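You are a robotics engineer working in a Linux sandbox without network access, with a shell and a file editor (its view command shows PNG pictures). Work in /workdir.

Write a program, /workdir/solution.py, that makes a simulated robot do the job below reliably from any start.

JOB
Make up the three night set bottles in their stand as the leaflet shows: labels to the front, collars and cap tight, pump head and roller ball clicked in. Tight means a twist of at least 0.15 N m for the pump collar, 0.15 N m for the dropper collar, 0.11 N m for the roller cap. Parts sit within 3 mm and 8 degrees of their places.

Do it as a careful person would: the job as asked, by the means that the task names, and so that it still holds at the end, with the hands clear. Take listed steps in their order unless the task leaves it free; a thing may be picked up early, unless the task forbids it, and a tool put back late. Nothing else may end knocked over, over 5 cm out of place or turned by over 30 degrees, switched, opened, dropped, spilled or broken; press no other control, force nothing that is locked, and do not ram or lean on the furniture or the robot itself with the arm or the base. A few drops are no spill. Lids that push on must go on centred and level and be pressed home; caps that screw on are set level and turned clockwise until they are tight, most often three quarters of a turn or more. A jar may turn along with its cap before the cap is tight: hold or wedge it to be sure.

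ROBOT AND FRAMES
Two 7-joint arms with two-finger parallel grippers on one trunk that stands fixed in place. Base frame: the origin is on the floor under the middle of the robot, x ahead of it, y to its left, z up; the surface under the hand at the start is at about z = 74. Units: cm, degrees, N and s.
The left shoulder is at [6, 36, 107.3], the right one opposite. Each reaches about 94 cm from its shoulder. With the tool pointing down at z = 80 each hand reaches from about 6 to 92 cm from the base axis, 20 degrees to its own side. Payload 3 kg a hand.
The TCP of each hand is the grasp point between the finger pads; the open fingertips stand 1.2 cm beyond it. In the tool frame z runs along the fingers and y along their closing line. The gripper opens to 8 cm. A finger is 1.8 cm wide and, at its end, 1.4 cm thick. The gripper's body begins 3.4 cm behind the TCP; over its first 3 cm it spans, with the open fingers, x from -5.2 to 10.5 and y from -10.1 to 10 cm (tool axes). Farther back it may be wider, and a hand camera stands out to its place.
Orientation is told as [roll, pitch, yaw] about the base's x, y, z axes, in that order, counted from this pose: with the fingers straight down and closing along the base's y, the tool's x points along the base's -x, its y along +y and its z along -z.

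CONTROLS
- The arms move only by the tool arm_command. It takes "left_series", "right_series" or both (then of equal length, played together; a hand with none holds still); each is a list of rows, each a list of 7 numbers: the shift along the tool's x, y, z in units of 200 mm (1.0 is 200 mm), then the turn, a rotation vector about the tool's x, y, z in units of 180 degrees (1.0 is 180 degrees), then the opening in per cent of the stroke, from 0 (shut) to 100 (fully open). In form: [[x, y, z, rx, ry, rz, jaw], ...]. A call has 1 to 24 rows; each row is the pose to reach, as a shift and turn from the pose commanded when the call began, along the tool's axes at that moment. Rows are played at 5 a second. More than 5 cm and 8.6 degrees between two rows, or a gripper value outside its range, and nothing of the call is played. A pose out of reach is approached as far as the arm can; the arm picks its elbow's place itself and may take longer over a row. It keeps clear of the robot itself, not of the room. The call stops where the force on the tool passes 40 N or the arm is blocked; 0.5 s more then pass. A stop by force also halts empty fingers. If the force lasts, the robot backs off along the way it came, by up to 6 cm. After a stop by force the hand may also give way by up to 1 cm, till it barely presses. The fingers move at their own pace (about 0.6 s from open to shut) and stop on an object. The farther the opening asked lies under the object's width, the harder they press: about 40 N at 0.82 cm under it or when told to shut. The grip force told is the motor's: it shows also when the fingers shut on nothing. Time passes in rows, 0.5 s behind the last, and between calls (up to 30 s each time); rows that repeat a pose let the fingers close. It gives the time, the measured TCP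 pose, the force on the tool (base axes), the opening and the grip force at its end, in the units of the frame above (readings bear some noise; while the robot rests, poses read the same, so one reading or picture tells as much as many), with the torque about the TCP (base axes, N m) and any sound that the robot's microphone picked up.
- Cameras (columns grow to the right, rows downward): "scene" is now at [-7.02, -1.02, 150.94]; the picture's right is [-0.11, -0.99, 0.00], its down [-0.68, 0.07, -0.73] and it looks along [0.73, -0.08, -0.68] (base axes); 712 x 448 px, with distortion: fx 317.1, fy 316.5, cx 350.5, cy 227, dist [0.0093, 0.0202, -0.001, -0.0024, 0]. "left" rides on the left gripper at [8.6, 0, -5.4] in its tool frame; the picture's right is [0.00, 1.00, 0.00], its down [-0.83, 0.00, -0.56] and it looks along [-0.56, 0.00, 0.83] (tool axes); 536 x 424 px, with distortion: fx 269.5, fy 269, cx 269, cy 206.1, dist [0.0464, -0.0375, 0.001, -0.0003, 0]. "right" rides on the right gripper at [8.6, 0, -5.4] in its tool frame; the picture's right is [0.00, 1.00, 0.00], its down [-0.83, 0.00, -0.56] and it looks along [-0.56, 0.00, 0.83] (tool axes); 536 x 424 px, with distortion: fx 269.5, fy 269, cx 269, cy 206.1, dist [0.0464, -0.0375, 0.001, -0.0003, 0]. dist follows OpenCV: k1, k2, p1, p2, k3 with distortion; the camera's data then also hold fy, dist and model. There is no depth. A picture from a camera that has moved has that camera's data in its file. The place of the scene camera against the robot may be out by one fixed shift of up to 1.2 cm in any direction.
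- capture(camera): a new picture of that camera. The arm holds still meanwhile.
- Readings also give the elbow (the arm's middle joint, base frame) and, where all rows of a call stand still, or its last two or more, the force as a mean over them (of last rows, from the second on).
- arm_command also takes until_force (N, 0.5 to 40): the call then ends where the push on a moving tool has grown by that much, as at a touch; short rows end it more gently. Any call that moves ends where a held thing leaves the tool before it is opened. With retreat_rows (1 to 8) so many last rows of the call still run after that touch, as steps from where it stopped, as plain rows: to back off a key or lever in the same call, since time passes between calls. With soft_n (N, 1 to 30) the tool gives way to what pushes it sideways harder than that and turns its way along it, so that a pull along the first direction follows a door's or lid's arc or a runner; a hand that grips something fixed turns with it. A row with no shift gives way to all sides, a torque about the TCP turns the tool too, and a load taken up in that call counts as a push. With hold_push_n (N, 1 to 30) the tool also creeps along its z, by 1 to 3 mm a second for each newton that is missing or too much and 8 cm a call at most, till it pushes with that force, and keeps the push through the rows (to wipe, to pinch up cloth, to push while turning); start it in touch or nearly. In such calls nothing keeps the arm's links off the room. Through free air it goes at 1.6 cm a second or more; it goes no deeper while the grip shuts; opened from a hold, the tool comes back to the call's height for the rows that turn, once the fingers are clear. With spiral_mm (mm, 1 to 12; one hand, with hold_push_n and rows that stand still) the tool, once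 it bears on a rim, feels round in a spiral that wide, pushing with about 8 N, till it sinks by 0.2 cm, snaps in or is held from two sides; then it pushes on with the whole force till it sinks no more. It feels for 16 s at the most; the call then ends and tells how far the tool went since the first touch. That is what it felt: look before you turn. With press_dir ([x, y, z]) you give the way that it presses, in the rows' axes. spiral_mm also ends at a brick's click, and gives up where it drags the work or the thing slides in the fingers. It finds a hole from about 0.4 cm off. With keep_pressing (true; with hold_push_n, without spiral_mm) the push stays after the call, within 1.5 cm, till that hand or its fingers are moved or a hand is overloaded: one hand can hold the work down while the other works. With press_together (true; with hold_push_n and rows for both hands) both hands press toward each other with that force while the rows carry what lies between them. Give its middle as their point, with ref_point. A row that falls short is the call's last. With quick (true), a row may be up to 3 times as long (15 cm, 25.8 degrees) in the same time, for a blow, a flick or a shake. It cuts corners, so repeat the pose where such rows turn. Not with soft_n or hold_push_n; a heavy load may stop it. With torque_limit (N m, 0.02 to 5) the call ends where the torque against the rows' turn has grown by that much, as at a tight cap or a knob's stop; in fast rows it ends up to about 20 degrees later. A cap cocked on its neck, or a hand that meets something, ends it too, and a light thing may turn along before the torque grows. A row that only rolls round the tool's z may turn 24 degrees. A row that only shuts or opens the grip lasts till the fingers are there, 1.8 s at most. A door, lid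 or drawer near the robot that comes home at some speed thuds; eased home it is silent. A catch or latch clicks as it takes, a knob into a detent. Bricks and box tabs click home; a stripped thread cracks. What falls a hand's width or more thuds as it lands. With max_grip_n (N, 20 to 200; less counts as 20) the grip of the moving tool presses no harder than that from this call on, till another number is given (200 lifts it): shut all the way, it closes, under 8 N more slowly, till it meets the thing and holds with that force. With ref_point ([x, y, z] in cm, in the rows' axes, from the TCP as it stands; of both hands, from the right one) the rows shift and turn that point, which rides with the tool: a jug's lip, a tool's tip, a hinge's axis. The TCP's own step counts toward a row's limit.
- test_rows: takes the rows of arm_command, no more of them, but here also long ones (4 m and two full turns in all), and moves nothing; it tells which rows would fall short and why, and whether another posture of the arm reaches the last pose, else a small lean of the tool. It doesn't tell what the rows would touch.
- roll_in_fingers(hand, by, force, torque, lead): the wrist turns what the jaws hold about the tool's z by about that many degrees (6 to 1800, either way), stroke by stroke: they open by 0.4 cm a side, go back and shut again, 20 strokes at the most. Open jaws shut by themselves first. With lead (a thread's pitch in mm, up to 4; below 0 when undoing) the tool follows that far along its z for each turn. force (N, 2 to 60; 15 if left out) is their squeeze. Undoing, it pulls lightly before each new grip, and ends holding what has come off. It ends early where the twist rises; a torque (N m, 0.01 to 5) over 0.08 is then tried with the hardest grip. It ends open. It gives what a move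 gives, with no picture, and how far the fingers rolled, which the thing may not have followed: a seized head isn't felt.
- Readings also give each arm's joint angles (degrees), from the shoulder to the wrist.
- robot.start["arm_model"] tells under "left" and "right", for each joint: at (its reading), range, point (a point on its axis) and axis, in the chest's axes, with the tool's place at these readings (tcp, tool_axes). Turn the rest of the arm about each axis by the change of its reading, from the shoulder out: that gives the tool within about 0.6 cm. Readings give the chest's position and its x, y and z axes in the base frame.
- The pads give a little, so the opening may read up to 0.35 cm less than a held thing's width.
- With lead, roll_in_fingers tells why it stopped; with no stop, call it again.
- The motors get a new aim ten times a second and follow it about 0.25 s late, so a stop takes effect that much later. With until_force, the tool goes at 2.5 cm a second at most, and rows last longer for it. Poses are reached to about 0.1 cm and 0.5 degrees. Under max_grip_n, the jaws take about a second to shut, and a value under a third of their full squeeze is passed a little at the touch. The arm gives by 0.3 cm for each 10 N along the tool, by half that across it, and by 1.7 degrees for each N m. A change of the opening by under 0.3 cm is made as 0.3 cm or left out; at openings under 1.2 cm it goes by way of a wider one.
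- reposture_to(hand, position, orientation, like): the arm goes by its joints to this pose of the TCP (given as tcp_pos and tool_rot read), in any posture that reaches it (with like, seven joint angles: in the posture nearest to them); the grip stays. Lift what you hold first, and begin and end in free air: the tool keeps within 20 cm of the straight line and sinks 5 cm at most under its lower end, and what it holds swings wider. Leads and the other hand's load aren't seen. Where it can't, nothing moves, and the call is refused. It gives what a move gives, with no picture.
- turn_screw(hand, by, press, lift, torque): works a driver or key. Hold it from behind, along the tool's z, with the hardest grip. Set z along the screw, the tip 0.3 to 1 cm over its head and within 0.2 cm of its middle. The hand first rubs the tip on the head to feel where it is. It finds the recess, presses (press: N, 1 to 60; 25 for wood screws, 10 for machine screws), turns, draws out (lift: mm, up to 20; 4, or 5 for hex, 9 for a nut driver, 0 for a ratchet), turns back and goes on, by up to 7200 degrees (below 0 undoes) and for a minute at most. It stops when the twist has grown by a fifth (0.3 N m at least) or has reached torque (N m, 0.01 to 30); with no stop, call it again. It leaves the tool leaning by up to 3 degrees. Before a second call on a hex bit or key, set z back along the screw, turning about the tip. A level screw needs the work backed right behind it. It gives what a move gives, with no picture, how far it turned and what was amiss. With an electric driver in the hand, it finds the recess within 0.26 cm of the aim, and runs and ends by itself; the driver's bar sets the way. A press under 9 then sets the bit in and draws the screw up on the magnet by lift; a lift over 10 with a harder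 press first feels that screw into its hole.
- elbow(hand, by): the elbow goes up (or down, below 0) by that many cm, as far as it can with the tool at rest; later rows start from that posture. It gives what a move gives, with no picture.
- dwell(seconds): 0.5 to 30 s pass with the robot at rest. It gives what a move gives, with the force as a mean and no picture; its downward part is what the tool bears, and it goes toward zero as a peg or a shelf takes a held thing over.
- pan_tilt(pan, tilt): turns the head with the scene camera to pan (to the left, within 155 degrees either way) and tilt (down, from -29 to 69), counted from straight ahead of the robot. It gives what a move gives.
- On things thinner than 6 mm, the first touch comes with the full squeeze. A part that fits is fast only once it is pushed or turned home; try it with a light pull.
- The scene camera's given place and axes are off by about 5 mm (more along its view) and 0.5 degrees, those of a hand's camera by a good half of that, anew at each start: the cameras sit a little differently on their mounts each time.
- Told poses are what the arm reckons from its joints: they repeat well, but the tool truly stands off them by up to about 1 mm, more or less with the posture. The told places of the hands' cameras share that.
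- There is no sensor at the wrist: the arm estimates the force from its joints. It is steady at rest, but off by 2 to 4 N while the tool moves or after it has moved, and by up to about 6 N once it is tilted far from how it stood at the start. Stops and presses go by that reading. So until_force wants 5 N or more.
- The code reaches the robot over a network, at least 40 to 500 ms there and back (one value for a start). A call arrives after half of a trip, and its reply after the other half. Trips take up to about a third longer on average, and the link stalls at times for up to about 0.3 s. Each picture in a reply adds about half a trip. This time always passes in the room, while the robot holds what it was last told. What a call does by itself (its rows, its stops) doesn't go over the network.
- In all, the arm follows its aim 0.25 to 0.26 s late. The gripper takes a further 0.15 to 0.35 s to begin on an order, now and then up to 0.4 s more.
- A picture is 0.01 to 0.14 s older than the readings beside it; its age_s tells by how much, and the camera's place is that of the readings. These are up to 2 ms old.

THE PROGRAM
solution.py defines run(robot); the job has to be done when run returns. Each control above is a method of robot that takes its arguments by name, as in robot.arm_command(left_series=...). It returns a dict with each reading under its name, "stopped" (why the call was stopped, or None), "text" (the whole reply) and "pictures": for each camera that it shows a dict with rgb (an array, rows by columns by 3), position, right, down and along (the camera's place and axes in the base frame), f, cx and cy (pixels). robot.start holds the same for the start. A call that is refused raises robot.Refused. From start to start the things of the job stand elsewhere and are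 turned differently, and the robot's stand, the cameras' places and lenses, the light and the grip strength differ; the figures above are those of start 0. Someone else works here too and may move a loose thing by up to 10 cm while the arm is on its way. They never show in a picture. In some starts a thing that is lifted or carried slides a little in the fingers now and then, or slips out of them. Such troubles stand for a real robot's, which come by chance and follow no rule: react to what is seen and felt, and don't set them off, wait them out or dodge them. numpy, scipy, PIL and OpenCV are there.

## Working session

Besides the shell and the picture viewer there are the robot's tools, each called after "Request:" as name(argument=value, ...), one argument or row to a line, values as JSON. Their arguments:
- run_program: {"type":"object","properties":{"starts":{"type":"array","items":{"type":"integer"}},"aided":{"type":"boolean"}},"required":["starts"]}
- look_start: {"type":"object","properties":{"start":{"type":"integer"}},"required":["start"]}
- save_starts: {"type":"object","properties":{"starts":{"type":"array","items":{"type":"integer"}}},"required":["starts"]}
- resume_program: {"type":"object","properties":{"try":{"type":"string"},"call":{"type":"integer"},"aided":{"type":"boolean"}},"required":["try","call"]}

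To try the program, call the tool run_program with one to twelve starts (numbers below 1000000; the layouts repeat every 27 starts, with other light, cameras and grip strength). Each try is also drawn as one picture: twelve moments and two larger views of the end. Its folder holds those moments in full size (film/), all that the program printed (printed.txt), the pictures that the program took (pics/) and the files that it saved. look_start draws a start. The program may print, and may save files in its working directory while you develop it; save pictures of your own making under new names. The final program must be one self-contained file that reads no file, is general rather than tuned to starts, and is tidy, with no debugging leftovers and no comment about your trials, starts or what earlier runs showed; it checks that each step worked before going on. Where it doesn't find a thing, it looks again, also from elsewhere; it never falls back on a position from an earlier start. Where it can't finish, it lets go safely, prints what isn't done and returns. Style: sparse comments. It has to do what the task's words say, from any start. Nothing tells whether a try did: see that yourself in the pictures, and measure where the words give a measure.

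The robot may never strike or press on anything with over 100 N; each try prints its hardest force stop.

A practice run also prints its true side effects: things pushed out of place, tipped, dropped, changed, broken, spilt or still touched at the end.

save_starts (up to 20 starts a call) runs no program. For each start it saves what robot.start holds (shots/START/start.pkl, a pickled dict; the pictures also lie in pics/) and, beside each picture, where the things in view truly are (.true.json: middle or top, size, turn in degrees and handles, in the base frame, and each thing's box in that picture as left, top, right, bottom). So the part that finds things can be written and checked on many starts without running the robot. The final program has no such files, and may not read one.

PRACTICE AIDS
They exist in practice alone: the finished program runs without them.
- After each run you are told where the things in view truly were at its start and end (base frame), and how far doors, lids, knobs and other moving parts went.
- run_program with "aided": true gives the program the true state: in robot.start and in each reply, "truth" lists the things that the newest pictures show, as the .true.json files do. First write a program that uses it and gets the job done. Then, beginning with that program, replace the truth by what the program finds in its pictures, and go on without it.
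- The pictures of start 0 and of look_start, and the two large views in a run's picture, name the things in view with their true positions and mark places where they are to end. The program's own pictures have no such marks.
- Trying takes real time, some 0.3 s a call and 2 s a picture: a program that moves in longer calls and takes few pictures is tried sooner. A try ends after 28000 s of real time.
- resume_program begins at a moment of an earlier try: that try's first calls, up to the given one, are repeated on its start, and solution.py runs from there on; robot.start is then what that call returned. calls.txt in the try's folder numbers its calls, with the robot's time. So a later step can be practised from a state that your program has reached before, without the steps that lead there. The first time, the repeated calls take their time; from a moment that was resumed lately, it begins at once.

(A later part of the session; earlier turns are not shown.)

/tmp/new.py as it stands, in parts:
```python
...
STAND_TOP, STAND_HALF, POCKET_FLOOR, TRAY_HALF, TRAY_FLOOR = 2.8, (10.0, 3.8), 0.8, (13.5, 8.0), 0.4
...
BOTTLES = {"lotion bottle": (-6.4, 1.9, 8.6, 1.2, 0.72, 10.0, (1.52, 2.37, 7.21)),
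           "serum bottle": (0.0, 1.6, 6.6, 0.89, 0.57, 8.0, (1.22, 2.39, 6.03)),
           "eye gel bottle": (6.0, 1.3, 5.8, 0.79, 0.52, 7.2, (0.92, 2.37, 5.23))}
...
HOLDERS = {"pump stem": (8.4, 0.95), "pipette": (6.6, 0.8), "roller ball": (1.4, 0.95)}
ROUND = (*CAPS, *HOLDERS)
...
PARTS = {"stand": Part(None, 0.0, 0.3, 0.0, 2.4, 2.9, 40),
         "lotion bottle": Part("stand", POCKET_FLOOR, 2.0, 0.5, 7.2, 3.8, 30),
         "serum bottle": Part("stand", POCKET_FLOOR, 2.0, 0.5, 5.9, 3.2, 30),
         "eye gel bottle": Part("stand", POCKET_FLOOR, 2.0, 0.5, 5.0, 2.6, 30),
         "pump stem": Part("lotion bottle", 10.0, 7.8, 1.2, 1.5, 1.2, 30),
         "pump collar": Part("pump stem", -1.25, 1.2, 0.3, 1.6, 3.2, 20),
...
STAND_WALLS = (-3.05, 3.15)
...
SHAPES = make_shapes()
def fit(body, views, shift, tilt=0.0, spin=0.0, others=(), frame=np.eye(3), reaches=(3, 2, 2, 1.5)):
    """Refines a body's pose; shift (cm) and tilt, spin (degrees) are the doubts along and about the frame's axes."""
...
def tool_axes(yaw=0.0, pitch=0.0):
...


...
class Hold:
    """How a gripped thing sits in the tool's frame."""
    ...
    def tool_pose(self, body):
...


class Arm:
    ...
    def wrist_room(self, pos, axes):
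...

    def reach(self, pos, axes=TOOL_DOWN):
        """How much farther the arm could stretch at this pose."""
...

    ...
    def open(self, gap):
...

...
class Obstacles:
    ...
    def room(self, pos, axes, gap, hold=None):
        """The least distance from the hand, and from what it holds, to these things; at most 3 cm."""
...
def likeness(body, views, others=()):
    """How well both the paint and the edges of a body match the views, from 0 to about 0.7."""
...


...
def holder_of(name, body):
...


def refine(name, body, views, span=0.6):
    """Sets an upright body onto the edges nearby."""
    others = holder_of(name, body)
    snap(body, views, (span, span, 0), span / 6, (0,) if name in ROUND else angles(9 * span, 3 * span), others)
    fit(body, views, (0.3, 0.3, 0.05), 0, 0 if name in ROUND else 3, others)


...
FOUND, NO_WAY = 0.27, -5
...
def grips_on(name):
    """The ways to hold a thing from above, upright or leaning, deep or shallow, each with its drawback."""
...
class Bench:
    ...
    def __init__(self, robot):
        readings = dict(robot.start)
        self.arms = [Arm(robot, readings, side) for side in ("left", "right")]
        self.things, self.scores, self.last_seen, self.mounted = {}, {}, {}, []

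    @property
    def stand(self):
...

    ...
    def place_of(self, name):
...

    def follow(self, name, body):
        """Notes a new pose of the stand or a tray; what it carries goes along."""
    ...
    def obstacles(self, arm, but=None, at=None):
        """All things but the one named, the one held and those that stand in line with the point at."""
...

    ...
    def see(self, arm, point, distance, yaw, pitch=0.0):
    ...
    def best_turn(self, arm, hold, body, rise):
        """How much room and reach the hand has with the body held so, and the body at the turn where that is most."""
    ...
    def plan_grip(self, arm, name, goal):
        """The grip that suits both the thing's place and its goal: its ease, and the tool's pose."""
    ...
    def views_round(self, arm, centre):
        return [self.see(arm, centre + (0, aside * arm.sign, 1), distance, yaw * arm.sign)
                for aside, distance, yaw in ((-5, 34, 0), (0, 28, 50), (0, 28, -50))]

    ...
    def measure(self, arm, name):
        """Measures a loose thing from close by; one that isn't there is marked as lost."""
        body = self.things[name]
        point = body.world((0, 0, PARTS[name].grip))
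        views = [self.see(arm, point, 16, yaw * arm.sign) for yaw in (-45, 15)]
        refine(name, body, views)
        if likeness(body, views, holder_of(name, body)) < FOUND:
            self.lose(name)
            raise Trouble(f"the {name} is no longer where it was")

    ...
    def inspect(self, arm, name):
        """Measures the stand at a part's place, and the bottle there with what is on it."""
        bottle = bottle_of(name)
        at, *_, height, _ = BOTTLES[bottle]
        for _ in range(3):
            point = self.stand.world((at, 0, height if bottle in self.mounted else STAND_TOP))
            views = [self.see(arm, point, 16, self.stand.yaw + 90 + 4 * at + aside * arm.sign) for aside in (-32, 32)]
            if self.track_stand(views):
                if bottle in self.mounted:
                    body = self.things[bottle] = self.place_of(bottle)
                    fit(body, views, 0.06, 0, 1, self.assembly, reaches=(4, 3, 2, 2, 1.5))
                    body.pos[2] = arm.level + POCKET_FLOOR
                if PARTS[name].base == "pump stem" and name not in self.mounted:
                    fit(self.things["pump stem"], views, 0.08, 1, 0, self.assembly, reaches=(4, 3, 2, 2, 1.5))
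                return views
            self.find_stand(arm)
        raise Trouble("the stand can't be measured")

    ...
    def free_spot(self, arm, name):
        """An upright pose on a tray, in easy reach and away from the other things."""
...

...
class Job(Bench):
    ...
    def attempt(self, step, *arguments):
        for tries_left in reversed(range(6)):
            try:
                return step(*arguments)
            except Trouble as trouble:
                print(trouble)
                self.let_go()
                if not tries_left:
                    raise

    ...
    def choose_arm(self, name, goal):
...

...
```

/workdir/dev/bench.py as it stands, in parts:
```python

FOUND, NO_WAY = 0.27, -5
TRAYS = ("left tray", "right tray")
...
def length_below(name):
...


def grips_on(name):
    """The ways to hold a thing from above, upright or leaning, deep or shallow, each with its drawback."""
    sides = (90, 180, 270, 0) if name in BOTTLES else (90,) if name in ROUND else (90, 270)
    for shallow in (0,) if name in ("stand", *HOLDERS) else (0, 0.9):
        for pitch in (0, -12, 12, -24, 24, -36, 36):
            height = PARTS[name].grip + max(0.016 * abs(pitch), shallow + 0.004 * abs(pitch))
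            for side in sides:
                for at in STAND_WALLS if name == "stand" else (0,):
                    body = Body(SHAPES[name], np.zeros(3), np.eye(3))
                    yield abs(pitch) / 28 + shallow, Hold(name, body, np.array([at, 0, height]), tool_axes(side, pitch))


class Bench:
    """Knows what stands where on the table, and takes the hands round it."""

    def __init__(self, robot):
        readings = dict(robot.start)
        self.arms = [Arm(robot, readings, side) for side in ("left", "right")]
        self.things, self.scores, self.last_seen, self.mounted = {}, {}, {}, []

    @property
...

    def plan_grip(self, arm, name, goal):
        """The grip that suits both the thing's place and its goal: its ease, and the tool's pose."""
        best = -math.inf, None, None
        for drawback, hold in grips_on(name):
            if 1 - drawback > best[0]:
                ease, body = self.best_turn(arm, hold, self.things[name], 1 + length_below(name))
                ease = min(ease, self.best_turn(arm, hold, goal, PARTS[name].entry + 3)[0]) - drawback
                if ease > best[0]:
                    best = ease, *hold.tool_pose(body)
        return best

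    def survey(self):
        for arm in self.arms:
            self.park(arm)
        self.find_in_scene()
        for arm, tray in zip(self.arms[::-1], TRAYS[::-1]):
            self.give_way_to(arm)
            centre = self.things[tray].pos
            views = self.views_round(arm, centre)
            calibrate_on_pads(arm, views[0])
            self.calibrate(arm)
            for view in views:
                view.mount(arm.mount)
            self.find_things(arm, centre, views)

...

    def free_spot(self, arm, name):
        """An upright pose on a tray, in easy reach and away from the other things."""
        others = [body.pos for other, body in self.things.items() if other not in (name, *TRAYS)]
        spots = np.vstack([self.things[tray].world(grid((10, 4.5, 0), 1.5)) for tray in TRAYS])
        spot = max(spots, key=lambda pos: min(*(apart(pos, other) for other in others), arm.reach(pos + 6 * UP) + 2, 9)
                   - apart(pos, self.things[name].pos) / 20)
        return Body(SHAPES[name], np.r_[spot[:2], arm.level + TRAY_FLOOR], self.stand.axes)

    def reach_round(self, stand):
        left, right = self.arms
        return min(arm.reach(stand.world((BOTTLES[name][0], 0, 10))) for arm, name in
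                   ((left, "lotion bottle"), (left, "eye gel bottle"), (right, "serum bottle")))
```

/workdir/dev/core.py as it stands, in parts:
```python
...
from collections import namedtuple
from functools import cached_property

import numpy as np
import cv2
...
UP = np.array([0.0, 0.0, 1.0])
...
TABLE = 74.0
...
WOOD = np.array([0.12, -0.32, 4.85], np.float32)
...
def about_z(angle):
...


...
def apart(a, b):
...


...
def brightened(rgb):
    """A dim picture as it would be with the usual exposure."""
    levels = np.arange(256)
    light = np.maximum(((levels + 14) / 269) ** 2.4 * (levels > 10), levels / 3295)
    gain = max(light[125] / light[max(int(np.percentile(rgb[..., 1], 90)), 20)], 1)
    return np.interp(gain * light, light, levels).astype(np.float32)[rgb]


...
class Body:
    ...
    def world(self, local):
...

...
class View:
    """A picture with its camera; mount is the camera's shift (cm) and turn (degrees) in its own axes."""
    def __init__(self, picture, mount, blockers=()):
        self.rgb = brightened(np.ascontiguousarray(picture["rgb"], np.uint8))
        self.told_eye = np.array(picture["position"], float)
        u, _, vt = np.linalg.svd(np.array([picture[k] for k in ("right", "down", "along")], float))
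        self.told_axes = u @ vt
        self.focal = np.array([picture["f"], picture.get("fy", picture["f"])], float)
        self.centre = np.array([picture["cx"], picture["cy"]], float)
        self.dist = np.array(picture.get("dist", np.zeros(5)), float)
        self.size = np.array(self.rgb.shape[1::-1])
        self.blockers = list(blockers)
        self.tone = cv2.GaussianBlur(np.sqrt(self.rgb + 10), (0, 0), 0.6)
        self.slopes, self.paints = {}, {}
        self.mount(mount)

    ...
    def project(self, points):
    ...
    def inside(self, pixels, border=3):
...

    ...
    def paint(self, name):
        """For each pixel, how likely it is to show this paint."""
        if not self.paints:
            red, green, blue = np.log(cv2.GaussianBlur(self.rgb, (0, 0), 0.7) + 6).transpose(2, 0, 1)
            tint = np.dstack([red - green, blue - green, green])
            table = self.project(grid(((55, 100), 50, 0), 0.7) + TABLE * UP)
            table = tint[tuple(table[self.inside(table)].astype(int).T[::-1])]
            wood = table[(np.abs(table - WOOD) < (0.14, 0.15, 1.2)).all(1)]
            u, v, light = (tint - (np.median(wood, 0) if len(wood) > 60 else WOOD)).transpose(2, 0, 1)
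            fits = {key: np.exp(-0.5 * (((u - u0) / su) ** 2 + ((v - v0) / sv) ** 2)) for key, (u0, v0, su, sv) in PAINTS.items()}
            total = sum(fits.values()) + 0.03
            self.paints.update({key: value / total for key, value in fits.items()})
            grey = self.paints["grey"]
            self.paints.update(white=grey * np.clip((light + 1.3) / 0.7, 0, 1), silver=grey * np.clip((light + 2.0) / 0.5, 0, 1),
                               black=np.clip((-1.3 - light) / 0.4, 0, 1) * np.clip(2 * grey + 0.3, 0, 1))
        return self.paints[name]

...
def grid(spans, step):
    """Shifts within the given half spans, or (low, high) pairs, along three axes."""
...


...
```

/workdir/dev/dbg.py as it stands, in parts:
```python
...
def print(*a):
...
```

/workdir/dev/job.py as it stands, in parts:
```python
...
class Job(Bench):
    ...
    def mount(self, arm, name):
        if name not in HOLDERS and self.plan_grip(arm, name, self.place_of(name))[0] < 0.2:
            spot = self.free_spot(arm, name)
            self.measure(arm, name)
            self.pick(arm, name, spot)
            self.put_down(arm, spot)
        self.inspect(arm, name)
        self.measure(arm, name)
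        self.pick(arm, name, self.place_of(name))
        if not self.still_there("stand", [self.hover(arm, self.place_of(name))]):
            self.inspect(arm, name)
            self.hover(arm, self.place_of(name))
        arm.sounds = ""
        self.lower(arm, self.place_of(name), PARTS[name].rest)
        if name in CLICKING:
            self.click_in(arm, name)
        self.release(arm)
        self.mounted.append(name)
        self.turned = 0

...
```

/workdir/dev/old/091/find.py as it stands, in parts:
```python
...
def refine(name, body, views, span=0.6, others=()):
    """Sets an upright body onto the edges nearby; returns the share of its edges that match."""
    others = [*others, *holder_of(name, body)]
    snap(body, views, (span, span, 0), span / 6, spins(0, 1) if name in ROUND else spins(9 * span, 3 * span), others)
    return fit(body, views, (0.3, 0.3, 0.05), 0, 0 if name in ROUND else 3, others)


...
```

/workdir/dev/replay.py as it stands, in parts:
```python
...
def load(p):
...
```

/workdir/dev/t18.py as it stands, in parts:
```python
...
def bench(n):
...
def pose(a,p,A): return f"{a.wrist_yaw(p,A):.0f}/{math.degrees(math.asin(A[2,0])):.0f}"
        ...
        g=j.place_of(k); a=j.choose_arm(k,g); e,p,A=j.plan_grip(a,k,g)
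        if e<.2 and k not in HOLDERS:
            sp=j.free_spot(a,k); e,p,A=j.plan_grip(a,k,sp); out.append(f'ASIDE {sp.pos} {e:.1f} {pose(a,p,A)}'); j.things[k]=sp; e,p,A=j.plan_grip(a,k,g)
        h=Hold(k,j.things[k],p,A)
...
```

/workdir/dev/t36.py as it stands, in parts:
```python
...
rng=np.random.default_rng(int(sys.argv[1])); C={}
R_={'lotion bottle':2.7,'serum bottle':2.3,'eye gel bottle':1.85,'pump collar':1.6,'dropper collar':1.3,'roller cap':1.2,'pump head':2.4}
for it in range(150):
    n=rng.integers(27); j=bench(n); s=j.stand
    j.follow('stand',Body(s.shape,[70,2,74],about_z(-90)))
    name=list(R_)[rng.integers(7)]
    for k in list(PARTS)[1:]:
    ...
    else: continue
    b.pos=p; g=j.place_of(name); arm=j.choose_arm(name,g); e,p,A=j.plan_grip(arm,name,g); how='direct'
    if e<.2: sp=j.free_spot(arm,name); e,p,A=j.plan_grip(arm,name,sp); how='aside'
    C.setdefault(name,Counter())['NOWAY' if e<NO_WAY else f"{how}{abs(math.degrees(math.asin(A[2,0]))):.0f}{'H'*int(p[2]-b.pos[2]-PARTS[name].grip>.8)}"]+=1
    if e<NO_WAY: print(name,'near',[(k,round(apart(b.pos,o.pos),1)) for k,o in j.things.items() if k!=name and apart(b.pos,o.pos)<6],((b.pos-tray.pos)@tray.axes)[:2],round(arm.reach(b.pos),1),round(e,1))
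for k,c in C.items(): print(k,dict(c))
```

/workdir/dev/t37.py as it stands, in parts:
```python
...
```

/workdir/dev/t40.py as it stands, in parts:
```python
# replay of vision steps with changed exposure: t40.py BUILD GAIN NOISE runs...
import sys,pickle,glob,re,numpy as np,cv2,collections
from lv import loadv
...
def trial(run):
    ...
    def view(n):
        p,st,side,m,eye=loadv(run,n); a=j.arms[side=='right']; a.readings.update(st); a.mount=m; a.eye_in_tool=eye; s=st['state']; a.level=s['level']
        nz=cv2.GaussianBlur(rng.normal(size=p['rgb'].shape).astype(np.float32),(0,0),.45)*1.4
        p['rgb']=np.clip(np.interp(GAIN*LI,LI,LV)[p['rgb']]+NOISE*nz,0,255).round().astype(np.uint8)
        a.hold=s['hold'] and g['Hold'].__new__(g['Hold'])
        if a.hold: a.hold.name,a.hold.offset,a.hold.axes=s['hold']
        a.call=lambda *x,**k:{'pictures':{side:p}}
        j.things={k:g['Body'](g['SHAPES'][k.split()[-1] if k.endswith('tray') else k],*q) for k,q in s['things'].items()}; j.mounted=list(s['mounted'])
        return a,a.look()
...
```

```bash
cd /workdir/dev; python - <<'EOF'
s=open('/workdir/dev/core.py').read()
s=s.replace('''    """A dim picture as it would be with the usual exposure."""''','''    """A dim picture as it would be with the usual exposure, and how much grainier that makes it."""''')
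s=s.replace('''    return np.interp(gain * light, light, levels).astype(np.float32)[rgb]
''','''    return np.interp(gain * light, light, levels).astype(np.float32)[rgb], gain ** 0.4
''').replace('''self.rgb = brightened(''','''self.rgb, self.grain = brightened(''')
s=s.replace("np.sqrt(self.rgb + 10), (0, 0), 0.6)","np.sqrt(self.rgb + 10), (0, 0), 0.3 + 0.3 * self.grain)").replace("cv2.GaussianBlur(self.rgb, (0, 0), 0.7)","cv2.GaussianBlur(self.rgb, (0, 0), 0.7 * self.grain)")
open('/workdir/dev/core.py','w').write(s)
s=open('/workdir/dev/find.py').read()
s=s.replace('''    """Sets an upright body onto the edges nearby."""''','''    """Sets an upright body onto the edges nearby; gives the share of its edges that were matched."""''').replace('''    fit(body, views, (0.3, 0.3, 0.05), 0, 0 if name in ROUND else 3, others)''','''    return fit(body, views, (0.3, 0.3, 0.05), 0, 0 if name in ROUND else 3, others)''')
open('/workdir/dev/find.py','w').write(s)
s=open('/workdir/dev/bench.py').read()
s=s.replace('''        views = [self.see(arm, point, 16, yaw * arm.sign) for yaw in (-45, 15)]
        refine(name, body, views)
        if likeness(body, views, holder_of(name, body)) < FOUND:
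''','''        views = [self.see(arm, point, 16, (yaw + self.elsewhere) * arm.sign) for yaw in (-45, 15)]
        if refine(name, body, views) < 0.35 or likeness(body, views, holder_of(name, body)) < 0.6 * FOUND:
''')
s=s.replace('''        self.things, self.scores, self.last_seen, self.mounted = {}, {}, {}, []
''','''        self.things, self.scores, self.last_seen, self.mounted, self.retries = {}, {}, {}, [], 0

    @property
    def elsewhere(self):
        """An angle that gives each new try at a step other views."""
        return 25 * math.sin(2 * self.retries)
''')
s=s.replace('''self.see(arm, centre + (0, aside * arm.sign, 1), distance, yaw * arm.sign)''','''self.see(arm, centre + (0, aside * arm.sign, 1), distance, (yaw + self.elsewhere) * arm.sign)''')
s=s.replace('''            views = [self.see(arm, point, 16, self.stand.yaw + 90 + 4 * at + aside * arm.sign) for aside in (-32, 32)]''','''            yaw = self.stand.yaw + 90 + 4 * at + self.elsewhere / 2
            views = [self.see(arm, point, 16, yaw + aside * arm.sign) for aside in (-32, 32)]''')
open('/workdir/dev/bench.py','w').write(s)
s=open('/workdir/dev/job.py').read()
s=s.replace('''        for tries_left in reversed(range(6)):
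            try:''','''        for self.retries in range(6):
            try:''').replace("if not tries_left:","if self.retries == 5:")
open('/workdir/dev/job.py','w').write(s)
EOF
cat core.py shapes.py arm.py calib.py find.py bench.py job.py > /tmp/new.py; python t37.py
R="091_start79 091_start82 091_start85 091_start88"
python t40.py /tmp/new.py 2.2 0 $R > /tmp/a.txt & python t40.py /tmp/new.py 0.17 1.3 $R > /tmp/b.txt; wait; paste /tmp/a.txt <(cut -c25- /tmp/b.txt) | grep -v "^sits [delr]"
```

```text
346 [68.781 27.318 74.402] share 0.57 paint 0.81 edge 0.60 like 0.49 [37.77  26.719  4.884] 0.2909794 -1.1006789 [  0.     59.064 142.82  165.987]
348 [68.492 26.951 74.404] share 0.58 paint 0.90 edge 0.57 like 0.51 [33.577 23.701  3.405] 0.28705692 -1.1499057 [  0.     69.398 143.532 167.626]
333 [68.684 27.32  74.402] share 0.79 paint 0.91 edge 0.62 like 0.57 [42.309 31.798 11.198] 0.24537325 -0.78745365 [  0.     82.934 150.604 172.552]
335 [68.368 27.158 74.399] share 0.94 paint 0.96 edge 0.67 like 0.65 [69.9   52.408 15.476] 0.2619624 -1.0005381 [  6.699  81.976 146.511 159.749]
338 [68.476 26.655 74.397] share 0.93 paint 0.94 edge 0.70 like 0.66 [68.268 51.599 12.905] 0.25416946 -1.1140814 [  7.762  75.733 147.873 163.708]
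absent                   ok 80/80 like 0.00/0.00/0.04 fit 0.00/0.09/0.20 err 0.00/0.00	 ok 80/80 like 0.00/0.00/0.03 fit 0.01/0.08/0.19 err 0.00/0.00
calib                    ok 8/8 like 0.00/0.00/0.00 fit 0.76/0.79/0.85 err 0.06/0.10	 ok 8/8 like 0.00/0.00/0.00 fit 0.75/0.78/0.82 err 0.07/0.11
find dropper collar      ok 4/4 like 0.76/0.76/0.79 fit 0.00/0.00/0.00 err 0.00/0.00	 ok 4/4 like 0.72/0.73/0.75 fit 0.00/0.00/0.00 err 0.00/0.00
find eye gel bottle      ok 4/4 like 0.44/0.45/0.46 fit 0.00/0.00/0.00 err 0.00/0.00	 ok 4/4 like 0.38/0.40/0.41 fit 0.00/0.00/0.00 err 0.00/0.00
find lotion bottle       ok 4/4 like 0.42/0.44/0.45 fit 0.00/0.00/0.00 err 0.00/0.00	 ok 4/4 like 0.34/0.38/0.39 fit 0.00/0.00/0.00 err 0.00/0.00
find pipette             ok 4/4 like 0.59/0.69/0.75 fit 0.00/0.00/0.00 err 0.00/0.00	 ok 4/4 like 0.42/0.45/0.51 fit 0.00/0.00/0.00 err 0.00/0.00
find pump collar         ok 4/4 like 0.69/0.71/0.71 fit 0.00/0.00/0.00 err 0.00/0.00	 ok 4/4 like 0.62/0.64/0.65 fit 0.00/0.00/0.00 err 0.00/0.00
find pump head           ok 4/4 like 0.50/0.53/0.54 fit 0.00/0.00/0.00 err 0.00/0.00	 ok 4/4 like 0.45/0.47/0.48 fit 0.00/0.00/0.00 err 0.00/0.00
find pump stem           ok 4/4 like 0.54/0.60/0.66 fit 0.00/0.00/0.00 err 0.00/0.00	 ok 4/4 like 0.50/0.54/0.61 fit 0.00/0.00/0.00 err 0.00/0.00
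find roller ball         ok 4/4 like 0.45/0.52/0.53 fit 0.00/0.00/0.00 err 0.00/0.00	 ok 4/4 like 0.37/0.41/0.47 fit 0.00/0.00/0.00 err 0.00/0.00
find roller cap          ok 4/4 like 0.40/0.43/0.44 fit 0.00/0.00/0.00 err 0.00/0.00	 ok 4/4 like 0.32/0.36/0.39 fit 0.00/0.00/0.00 err 0.00/0.00
find serum bottle        ok 4/4 like 0.38/0.40/0.41 fit 0.00/0.00/0.00 err 0.00/0.00	 ok 4/4 like 0.36/0.38/0.38 fit 0.00/0.00/0.00 err 0.00/0.00
measure dropper collar   ok 5/5 like 0.69/0.71/0.76 fit 0.75/0.81/0.93 err 0.09/0.13	 ok 5/5 like 0.63/0.65/0.72 fit 0.72/0.80/0.94 err 0.08/0.13
measure eye gel bottle   ok 5/5 like 0.42/0.46/0.49 fit 0.67/0.73/0.83 err 0.06/0.08	 ok 5/5 like 0.37/0.42/0.44 fit 0.58/0.60/0.70 err 0.06/0.07
measure lotion bottle    ok 4/4 like 0.42/0.43/0.44 fit 0.73/0.76/0.84 err 0.06/0.06	 ok 4/4 like 0.34/0.36/0.37 fit 0.64/0.68/0.73 err 0.06/0.07
measure pipette          ok 4/4 like 0.48/0.58/0.72 fit 0.77/0.83/0.83 err 0.03/0.08	 ok 4/4 like 0.34/0.40/0.45 fit 0.79/0.79/0.79 err 0.03/0.08
measure pump collar      ok 4/4 like 0.56/0.63/0.65 fit 0.43/0.75/0.80 err 0.06/0.07	 ok 4/4 like 0.50/0.52/0.57 fit 0.51/0.71/0.75 err 0.07/0.08
measure pump head        ok 4/4 like 0.54/0.56/0.57 fit 0.78/0.84/0.89 err 0.06/0.12	 ok 4/4 like 0.48/0.49/0.53 fit 0.70/0.75/0.81 err 0.07/0.12
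measure pump stem        ok 4/4 like 0.46/0.48/0.50 fit 0.56/0.58/0.76 err 0.06/0.08	 ok 4/4 like 0.40/0.42/0.44 fit 0.47/0.55/0.71 err 0.06/0.09
measure roller ball      ok 4/4 like 0.44/0.45/0.46 fit 0.65/0.77/0.84 err 0.07/0.12	 ok 4/4 like 0.39/0.41/0.43 fit 0.60/0.68/0.76 err 0.07/0.12
measure roller cap       ok 4/4 like 0.45/0.47/0.49 fit 0.60/0.64/0.68 err 0.05/0.08	 ok 4/4 like 0.41/0.42/0.42 fit 0.48/0.52/0.55 err 0.04/0.10
measure serum bottle     ok 5/5 like 0.35/0.41/0.42 fit 0.65/0.69/0.75 err 0.02/0.14	 ok 5/5 like 0.25/0.32/0.36 fit 0.55/0.61/0.65 err 0.03/0.15
sits pipette             ok 4/4 like 0.00/0.00/0.00 fit 0.78/0.84/0.87 err 0.09/0.18	 ok 4/4 like 0.00/0.00/0.00 fit 0.61/0.67/0.75 err 0.08/0.18
sits pump collar         ok 8/8 like 0.00/0.00/0.00 fit 0.56/0.69/0.82 err 0.12/0.21	 ok 8/8 like 0.00/0.00/0.00 fit 0.55/0.64/0.79 err 0.12/0.22
sits pump head           ok 16/16 like 0.00/0.00/0.00 fit 0.56/0.64/0.73 err 0.11/0.16	 ok 16/16 like 0.00/0.00/0.00 fit 0.49/0.57/0.63 err 0.12/0.15
sits pump stem           ok 4/4 like 0.00/0.00/0.00 fit 0.54/0.60/0.65 err 0.25/0.26	 ok 4/4 like 0.00/0.00/0.00 fit 0.47/0.50/0.59 err 0.25/0.26
sits serum bottle        ok 4/4 like 0.00/0.00/0.00 fit 0.54/0.65/0.74 err 0.04/0.05	 ok 4/4 like 0.00/0.00/0.00 fit 0.50/0.57/0.62 err 0.05/0.05
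still part               ok 46/46 like 0.00/0.00/0.00 fit 0.48/0.70/0.97 err 0.00/0.00	 ok 46/46 like 0.00/0.00/0.00 fit 0.45/0.63/0.88 err 0.00/0.00
still shifted            ok 39/42 like 0.00/0.00/0.00 fit 0.02/0.14/0.39 err 0.00/0.00	 ok 39/42 like 0.00/0.00/0.00 fit 0.06/0.16/0.37 err 0.00/0.00
still stand              ok 31/31 like 0.00/0.00/0.00 fit 0.45/0.63/0.89 err 0.00/0.00	 ok 31/31 like 0.00/0.00/0.00 fit 0.38/0.55/0.85 err 0.00/0.00
```

```bash
cd /workdir/dev; sed -i 's/if refine(name, body, views) < 0.35 or/if refine(name, body, views) < 0.3 or/' bench.py; cat core.py shapes.py arm.py calib.py find.py bench.py job.py > /tmp/new.py
cat > t41.py <<'EOF'
import json,re
FILES=['core.py','shapes.py','arm.py','calib.py','find.py','bench.py']
exec(open('/workdir/dev/off.py').read())
rows={}
for r in sorted(glob.glob('/workdir/shots/*'))+sorted(glob.glob('/workdir/runs/0[5-9]*')):
    for side in ('left','right','scene'):
        fs=sorted(glob.glob(r+f'/pics/*_{side}.png'))[:1]; n=re.findall(r'(\d+)$',r)
        if not fs or not n or (n[0],side) in rows: continue
        p=json.load(open(fs[0][:-3]+'json')); p['rgb']=cv2.imread(fs[0])[...,::-1]; v=View(p,np.zeros(6))
        red,green,blue=np.log(cv2.GaussianBlur(v.rgb,(0,0),.7)+6).transpose(2,0,1); tint=np.dstack([red-green,blue-green,green])
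        t=v.project(grid(((55,100),50,0),.7)+TABLE*UP); t=tint[tuple(t[v.inside(t)].astype(int).T[::-1])]
        w=t[(np.abs(t-WOOD)<(.14,.15,1.2)).all(1)]
        if len(w)<60: print('few',n,side); continue
        m=np.median(w,0); w2=t[(np.abs(t-m)<(.12,.12,1.2)).all(1)]
        rows[n[0],side]=np.r_[m-WOOD,np.median(w2,0)-m]
a=np.array(list(rows.values())); print(len(a)); print(np.percentile(a,(0,1,10,50,90,99,100),axis=0))
EOF
python t41.py
sed -e "s/p\['rgb'\]=np.clip(np.interp(GAIN\*LI,LI,LV)\[p\['rgb'\]\]+NOISE\*nz,0,255)/p['rgb']=np.clip(cv2.GaussianBlur(p['rgb']*np.array(eval(os.environ.get('CAST','1.0'))),(0,0),float(os.environ.get('BLUR',.01)))+NOISE*nz,0,255)/; s/^import sys,/import os,sys,/" t40.py > t42.py
R="091_start79 091_start82 091_start87"
BLUR=1.2 python t42.py /tmp/new.py 1 1.5 $R > /tmp/a.txt & CAST='(1.09,1,.91)' python t42.py /tmp/new.py 1 0 $R > /tmp/b.txt; wait; paste /tmp/a.txt <(cut -c25- /tmp/b.txt) | grep -v "^sits [delr]"
```

```text
315
[[-0.094 -0.097 -0.293 -0.001 -0.003 -0.005]
 [-0.066 -0.052 -0.138 -0.001 -0.003 -0.004]
 [-0.03  -0.024 -0.084 -0.    -0.001 -0.001]
 [ 0.001  0.01   0.009  0.    -0.     0.001]
 [ 0.036  0.058  0.105  0.001  0.     0.004]
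 [ 0.073  0.092  0.292  0.002  0.002  0.007]
 [ 0.094  0.105  0.323  0.002  0.002  0.007]]
absent                   ok 58/58 like 0.00/0.00/0.03 fit 0.00/0.05/0.16 err 0.00/0.00	 ok 58/58 like 0.00/0.00/0.03 fit 0.00/0.08/0.17 err 0.00/0.00
calib                    ok 6/6 like 0.00/0.00/0.00 fit 0.70/0.73/0.81 err 0.05/0.10	 ok 6/6 like 0.00/0.00/0.00 fit 0.75/0.80/0.84 err 0.07/0.11
find dropper collar      ok 3/3 like 0.70/0.71/0.73 fit 0.00/0.00/0.00 err 0.00/0.00	 ok 3/3 like 0.74/0.76/0.77 fit 0.00/0.00/0.00 err 0.00/0.00
find eye gel bottle      ok 3/3 like 0.39/0.39/0.40 fit 0.00/0.00/0.00 err 0.00/0.00	 ok 3/3 like 0.43/0.43/0.43 fit 0.00/0.00/0.00 err 0.00/0.00
find lotion bottle       ok 3/3 like 0.32/0.36/0.36 fit 0.00/0.00/0.00 err 0.00/0.00	 ok 3/3 like 0.38/0.42/0.43 fit 0.00/0.00/0.00 err 0.00/0.00
find pipette             ok 3/3 like 0.49/0.51/0.59 fit 0.00/0.00/0.00 err 0.00/0.00	 ok 3/3 like 0.50/0.51/0.57 fit 0.00/0.00/0.00 err 0.00/0.00
find pump collar         ok 3/3 like 0.57/0.62/0.63 fit 0.00/0.00/0.00 err 0.00/0.00	 ok 3/3 like 0.63/0.68/0.68 fit 0.00/0.00/0.00 err 0.00/0.00
find pump head           ok 3/3 like 0.42/0.45/0.45 fit 0.00/0.00/0.00 err 0.00/0.00	 ok 3/3 like 0.51/0.53/0.54 fit 0.00/0.00/0.00 err 0.00/0.00
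find pump stem           ok 3/3 like 0.42/0.51/0.56 fit 0.00/0.00/0.00 err 0.00/0.00	 ok 3/3 like 0.49/0.58/0.64 fit 0.00/0.00/0.00 err 0.00/0.00
find roller ball         ok 3/3 like 0.36/0.45/0.46 fit 0.00/0.00/0.00 err 0.00/0.00	 ok 3/3 like 0.41/0.48/0.49 fit 0.00/0.00/0.00 err 0.00/0.00
find roller cap          ok 3/3 like 0.34/0.36/0.36 fit 0.00/0.00/0.00 err 0.00/0.00	 ok 3/3 like 0.40/0.41/0.42 fit 0.00/0.00/0.00 err 0.00/0.00
find serum bottle        ok 3/3 like 0.35/0.35/0.37 fit 0.00/0.00/0.00 err 0.00/0.00	 ok 3/3 like 0.36/0.37/0.39 fit 0.00/0.00/0.00 err 0.00/0.00
measure dropper collar   ok 4/4 like 0.62/0.65/0.70 fit 0.59/0.75/0.81 err 0.08/0.12	 ok 4/4 like 0.66/0.70/0.74 fit 0.64/0.80/0.94 err 0.08/0.13
measure eye gel bottle   ok 3/3 like 0.39/0.40/0.40 fit 0.43/0.45/0.52 err 0.07/0.10	 ok 3/3 like 0.44/0.44/0.45 fit 0.55/0.66/0.80 err 0.07/0.08
measure lotion bottle    ok 3/3 like 0.33/0.36/0.36 fit 0.43/0.52/0.61 err 0.05/0.06	 ok 3/3 like 0.38/0.41/0.41 fit 0.58/0.74/0.82 err 0.05/0.06
measure pipette          ok 3/3 like 0.40/0.44/0.49 fit 0.44/0.61/0.69 err 0.04/0.04	 ok 3/3 like 0.31/0.34/0.48 fit 0.52/0.76/0.85 err 0.03/0.04
measure pump collar      ok 3/3 like 0.51/0.54/0.55 fit 0.61/0.65/0.69 err 0.08/0.09	 ok 3/3 like 0.59/0.63/0.63 fit 0.64/0.75/0.79 err 0.06/0.09
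measure pump head        ok 3/3 like 0.47/0.49/0.50 fit 0.51/0.56/0.65 err 0.06/0.06	 ok 3/3 like 0.53/0.54/0.56 fit 0.75/0.77/0.87 err 0.06/0.06
measure pump stem        ok 3/3 like 0.36/0.39/0.39 fit 0.36/0.38/0.52 err 0.04/0.10	 ok 3/3 like 0.39/0.46/0.47 fit 0.48/0.55/0.75 err 0.06/0.08
measure roller ball      ok 3/3 like 0.35/0.41/0.43 fit 0.48/0.59/0.67 err 0.11/0.12	 ok 3/3 like 0.38/0.42/0.43 fit 0.73/0.74/0.81 err 0.12/0.13
measure roller cap       ok 3/3 like 0.38/0.39/0.42 fit 0.36/0.41/0.42 err 0.04/0.06	 ok 3/3 like 0.44/0.47/0.50 fit 0.60/0.63/0.64 err 0.05/0.09
measure serum bottle     ok 3/3 like 0.29/0.37/0.40 fit 0.45/0.52/0.57 err 0.10/0.16	 ok 3/3 like 0.34/0.41/0.43 fit 0.63/0.68/0.72 err 0.09/0.14
sits pipette             ok 2/3 like 0.00/0.00/0.00 fit 0.39/0.60/0.64 err 0.04/0.07	 ok 3/3 like 0.00/0.00/0.00 fit 0.75/0.78/0.83 err 0.05/0.05
sits pump collar         ok 6/6 like 0.00/0.00/0.00 fit 0.43/0.52/0.64 err 0.14/0.22	 ok 6/6 like 0.00/0.00/0.00 fit 0.57/0.73/0.79 err 0.12/0.22
sits pump head           ok 11/12 like 0.00/0.00/0.00 fit 0.38/0.45/0.50 err 0.09/0.20	 ok 12/12 like 0.00/0.00/0.00 fit 0.52/0.62/0.68 err 0.11/0.14
sits pump stem           ok 3/3 like 0.00/0.00/0.00 fit 0.32/0.35/0.38 err 0.24/0.26	 ok 3/3 like 0.00/0.00/0.00 fit 0.42/0.54/0.59 err 0.25/0.25
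sits serum bottle        ok 3/3 like 0.00/0.00/0.00 fit 0.40/0.52/0.53 err 0.08/0.12	 ok 3/3 like 0.00/0.00/0.00 fit 0.53/0.66/0.72 err 0.04/0.04
still part               ok 31/33 like 0.00/0.00/0.00 fit 0.29/0.48/0.87 err 0.00/0.00	 ok 33/33 like 0.00/0.00/0.00 fit 0.44/0.66/0.93 err 0.00/0.00
still shifted            ok 30/30 like 0.00/0.00/0.00 fit 0.02/0.09/0.28 err 0.00/0.00	 ok 30/30 like 0.00/0.00/0.00 fit 0.03/0.11/0.34 err 0.00/0.00
still stand              ok 23/23 like 0.00/0.00/0.00 fit 0.36/0.49/0.71 err 0.00/0.00	 ok 23/23 like 0.00/0.00/0.00 fit 0.49/0.66/0.81 err 0.00/0.00
```

```bash
cd /workdir/dev; cat ../runs/092_start93/printed.txt; cat > t43.py <<'EOF'
exec(open('t18.py').read().split("if __name__")[0])
j=bench(12); s=j.stand; j.follow('stand',Body(s.shape,[71.1,4.1,74],about_z(-91)))
for k in list(PARTS)[1:6]: j.things[k]=j.place_of(k); j.mounted.append(k)
name='pump head'; print(j.things[name].pos,j.things[name].yaw,j.things['pump stem holder'].pos)
j.things[name]=Body(SHAPES[name],(76.2,35,74.4),about_z(3))
g=j.place_of(name); arm=j.choose_arm(name,g); print(arm.side,j.plan_grip(arm,name,g)[0]); sp=j.free_spot(arm,name); print(sp.pos,j.plan_grip(arm,name,sp)[0])
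for d,h in grips_on(name):
    p,A=h.tool_pose(j.things[name]); ob=j.obstacles(arm,name,j.things[name].pos)
    print(round(d,2),pose(arm,p,A),'room %.2f wrist %.0f reach %.1f'%(ob.room(p,A,3.2),arm.wrist_room(p,A),arm.reach(p,A)),'%.2f %.2f %.2f'%tuple(j.best_turn(arm,h,b,3)[0] for b in (j.things[name],g,sp)))
EOF
python t43.py; ls ../runs/092_start93/pics/*.png | tail -8
```

```text
the pump head has moved
the pump head is no longer where it was
the pump head is out of reach
the pump head is out of reach
the pump head is out of reach
the pump head is out of reach
Not done: pump head, pipette, dropper collar, roller ball, roller cap
[69.557 28.505 74.4  ] -20.0 [76.5 41.  82.4]
left -0.038142857142857145
[76.  31.5 74.4] -10.0
0.0 93/0 room 0.00 wrist 6 reach 9.6 -10.00 1.00 -10.00
0.0 -87/0 room 0.00 wrist 104 reach 9.6 -10.00 0.82 -10.00
0.43 93/-12 room 0.84 wrist 6 reach 9.2 0.13 1.00 -10.00
0.43 -87/-12 room 0.00 wrist 104 reach 9.7 -10.00 0.82 -10.00
0.43 93/12 room 0.00 wrist 6 reach 9.7 -10.00 1.00 -10.00
0.43 -87/12 room 0.00 wrist 104 reach 9.2 -10.00 0.82 -10.00
0.86 93/-24 room 1.39 wrist 6 reach 8.4 0.20 1.00 -10.00
0.86 -87/-24 room 0.00 wrist 104 reach 9.5 -10.00 0.73 -10.00
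0.86 93/24 room 0.00 wrist 6 reach 9.5 -10.00 0.91 -10.00
0.86 -87/24 room 0.88 wrist 104 reach 8.4 0.84 0.82 -10.00
1.29 93/-36 room -5.55 wrist 6 reach 7.3 -23.88 1.00 -23.88
1.29 -87/-36 room -5.55 wrist 104 reach 8.8 -23.88 -11.26 -23.88
1.29 93/36 room 0.00 wrist 6 reach 8.8 -10.00 -11.26 -11.89
1.29 -87/36 room 1.36 wrist 104 reach 7.3 0.90 0.82 -9.95
0.9 93/0 room 0.00 wrist 6 reach 9.7 -10.00 1.00 -10.00
0.9 -87/0 room 0.00 wrist 104 reach 9.7 -10.00 0.82 -10.00
1.33 93/-12 room 0.84 wrist 6 reach 9.3 0.13 1.00 -10.00
1.33 -87/-12 room 0.00 wrist 104 reach 9.8 -10.00 0.82 -10.00
1.33 93/12 room 0.00 wrist 6 reach 9.8 -10.00 1.00 -10.00
1.33 -87/12 room 0.04 wrist 104 reach 9.3 -9.91 0.82 -10.00
1.76 93/-24 room 1.49 wrist 6 reach 8.5 0.22 1.00 -10.00
1.76 -87/-24 room 0.00 wrist 104 reach 9.6 -10.00 0.71 -10.00
1.76 93/24 room 0.00 wrist 6 reach 9.6 -10.00 0.89 -10.00
1.76 -87/24 room 1.44 wrist 104 reach 8.5 0.91 0.82 -10.00
2.19 93/-36 room -0.87 wrist 6 reach 7.4 -12.18 1.00 -12.18
2.19 -87/-36 room -0.87 wrist 104 reach 8.9 -12.18 -11.28 -12.18
2.19 93/36 room 0.00 wrist 6 reach 8.9 -10.00 -11.28 -11.86
2.19 -87/36 room 1.53 wrist 104 reach 7.4 0.91 0.82 -9.98
../runs/092_start93/pics/465_left.png
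../runs/092_start93/pics/468_left.png
../runs/092_start93/pics/470_left.png
../runs/092_start93/pics/472_left.png
../runs/092_start93/pics/474_left.png
../runs/092_start93/pics/476_left.png
../runs/092_start93/pics/478_left.png
../runs/092_start93/pics/480_left.png
```

```bash
cd /workdir/dev; python - <<'EOF'
s=open('/workdir/dev/bench.py').read()
old=s[s.index("def grips_on(name):"):s.index("class Bench:")]
new='''def grips_on(name):
    """The ways to hold a thing from above, upright or leaning, deep or shallow, each with its drawback."""
    sides = (90, 180, 270, 0) if name in BOTTLES else (90,) if name in ROUND else (90, 270)
    skews = (0, -22, 22) if name == "pump head" else (0,)
    shallows = (0,) if name in ("stand", *HOLDERS) else (0, 0.9)
    walls = STAND_WALLS if name == "stand" else (0,)
    body = Body(SHAPES[name], np.zeros(3), np.eye(3))
    for shallow, skew, pitch, side, at in product(shallows, skews, (0, -12, 12, -24, 24, -36, 36), sides, walls):
        height = PARTS[name].grip + max(0.016 * abs(pitch), shallow + 0.004 * abs(pitch))
        hold = Hold(name, body, np.array([at, 0, height]), tool_axes(side + skew, pitch))
        yield abs(pitch) / 28 + abs(skew) / 25 + shallow, hold


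'''
s=s.replace(old,new)
old=s[s.index("    def plan_grip("):s.index("    def survey(")]
new='''    def plan_grip(self, arm, name, goal, start=None):
        """The grip that suits both the thing's place and its goal: its ease, and the tool's pose."""
        best = -math.inf, None, None
        for drawback, hold in grips_on(name):
            if 1 - drawback > best[0]:
                ease, body = self.best_turn(arm, hold, start or self.things[name], 1 + length_below(name))
                if ease - drawback > best[0]:
                    ease = min(ease, self.best_turn(arm, hold, goal, PARTS[name].entry + 3)[0]) - drawback
                    if ease > best[0]:
                        best = ease, *hold.tool_pose(body)
        return best

'''
s=s.replace(old,new)
old=s[s.index("    def free_spot("):s.index("    def reach_round(")]
new='''    def easier_spot(self, arm, name):
        """For a part that stands awkwardly, a free pose on a tray that it can be taken to, and easily on from."""
        goal = self.place_of(name)
        if name in HOLDERS or self.plan_grip(arm, name, goal)[0] > EASY:
            return None
        others = [body.pos for other, body in self.things.items() if other not in (name, *TRAYS)]
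        spots = np.vstack([self.things[tray].world(grid((9, 4.5, 0), 2.25)) for tray in TRAYS])
        spots[:, 2] = arm.level + TRAY_FLOOR
        spots = [pos for pos in spots if arm.reach(pos + 6 * UP) > 2 and min(apart(pos, other) for other in others) > 5]
        spots.sort(key=lambda pos: apart(pos, self.things[name].pos) / 20
                   - min(*(apart(pos, other) for other in others), arm.reach(pos + 6 * UP) + 2, 9))
        for pos in spots[:30]:
            spot = Body(SHAPES[name], pos, self.stand.axes)
            if self.plan_grip(arm, name, goal, spot)[0] > EASY and self.plan_grip(arm, name, spot)[0] > NO_WAY:
                return spot
        return None

'''
s=s.replace(old,new).replace("FOUND, NO_WAY = 0.27, -5","# the likeness that counts as found, and a grip's ease that is good enough or stands for none at all\nFOUND, EASY, NO_WAY = 0.27, 0.2, -5")
open('/workdir/dev/bench.py','w').write(s)
s=open('/workdir/dev/job.py').read()
s=s.replace('''        if name not in HOLDERS and self.plan_grip(arm, name, self.place_of(name))[0] < 0.2:
            spot = self.free_spot(arm, name)
''','''        spot = self.easier_spot(arm, name)
        if spot:
''')
open('/workdir/dev/job.py','w').write(s)
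s=open('/workdir/dev/core.py').read()
s=s.replace("from functools import cached_property\n","from functools import cached_property\nfrom itertools import product\n")
open('/workdir/dev/core.py','w').write(s)
s=open('t36.py').read()
s=s.replace("    if e<.2: sp=j.free_spot(arm,name); e,p,A=j.plan_grip(arm,name,sp); how='aside'","    t0=time.time(); sp=j.easier_spot(arm,name); TM.append(time.time()-t0)\n    if sp: e,p,A=j.plan_grip(arm,name,sp); how='aside'")
s=s.replace("C={}","C={}; TM=[]").replace("b.pos=p;","b.pos=p; b.axes=about_z(rng.uniform(-1,1)*float(sys.argv[2]))@b.axes;").replace("for k,c in C.items(): print(k,dict(c))","for k,c in C.items(): print(k,dict(c))\nprint(max(TM))").replace("name=list(R_)[rng.integers(7)]","name=list(R_)[min(rng.integers(9),6)]").replace("range(150)","range(260)")
open('t36.py','w').write(s)
s=open('t18.py').read()
s=s.replace('''        if e<.2 and k not in HOLDERS:
            sp=j.free_spot(a,k); e,p,A''','''        sp=j.easier_spot(a,k)
        if sp:
            e,p,A''')
open('t18.py','w').write(s)
EOF
python t36.py 1 30 > /tmp/a.txt & python t36.py 2 180 > /tmp/b.txt; wait; cat /tmp/a.txt; echo; cat /tmp/b.txt
```

```text
pump head near [('left tray', 1.7)] [1.451 0.847] 8.3 -10.0
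dropper collar {'direct0': 42, 'direct12': 2, 'aside0H': 1}
eye gel bottle {'direct0': 17, 'direct12': 11, 'aside12': 2}
pump head {'direct0': 50, 'aside24': 7, 'direct12': 7, 'aside0H': 3, 'aside0': 11, 'aside12H': 1, 'aside36': 1, 'NOWAY': 1}
roller cap {'direct0': 27, 'direct12': 1}
serum bottle {'direct12': 22, 'direct0': 5}
pump collar {'direct0': 15, 'direct12': 4, 'aside36': 6, 'aside12': 2, 'aside24': 1}
lotion bottle {'direct0': 21}
3.950531005859375

pump head near [('left tray', 5.0)] [1.839 4.644] 4.9 -10.0
pump head near [('left tray', 2.7)] [-1.761  2.064] 8.1 -10.0
pump head near [('lotion bottle', 5.5), ('pump collar', 5.5), ('pump stem', 5.5)] [ 9.16  -4.104] 7.7 -10.0
eye gel bottle {'aside12': 3, 'direct0': 13, 'aside24': 3, 'direct12': 3, 'aside0': 15}
pump head {'direct12': 8, 'direct0': 48, 'aside0': 8, 'aside12H': 1, 'aside12': 9, 'aside24': 4, 'NOWAY': 3, 'aside24H': 1, 'aside0H': 1}
pump collar {'direct12': 7, 'aside0H': 4, 'direct0': 15, 'aside12H': 2, 'aside12': 2, 'aside36': 1}
roller cap {'direct0': 22}
lotion bottle {'direct0': 32, 'aside0': 1, 'aside12': 1}
serum bottle {'direct12': 15, 'aside0': 13, 'direct0': 5}
dropper collar {'direct0': 20}
6.974169969558716
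```

```bash
cd /workdir/dev; sed -e "s/<6\]/<12 and 'tray' not in k]/; s/name=list(R_)\[min(rng.integers(9),6)\]/name='pump head'/; s/round(e,1))$/round(e,1),n,b.pos,round(b.yaw),arm.side,[(k,(o.pos-b.pos)@b.axes) for k,o in j.things.items() if k in ('pump stem holder','lotion bottle')],[max((round(j.best_turn(a,h,b,1)[0],1)) for d,h in grips_on(name)) for a in j.arms])/; s/j.follow('stand',Body(s.shape,\[70,2,74\],about_z(-90)))/j.follow('stand',Body(s.shape,[70,(j.things[TRAYS[0]].pos[1]+j.things[TRAYS[1]].pos[1])\/2,74],about_z(-90)))/" t36.py > t44.py; python t44.py 1 30 > /tmp/a.txt & python t44.py 2 180 > /tmp/b.txt; wait; cat /tmp/a.txt; echo; cat /tmp/b.txt
```

```text
pump head {'aside36': 1, 'direct12': 11, 'direct0': 211, 'aside0': 19, 'aside0H': 11, 'aside12': 2, 'aside24': 5}
0.2332160472869873

pump head {'direct0': 195, 'direct12': 20, 'aside24': 12, 'aside0': 16, 'aside12': 11, 'aside12H': 2, 'aside0H': 3, 'aside24H': 1}
0.7391722202301025
```

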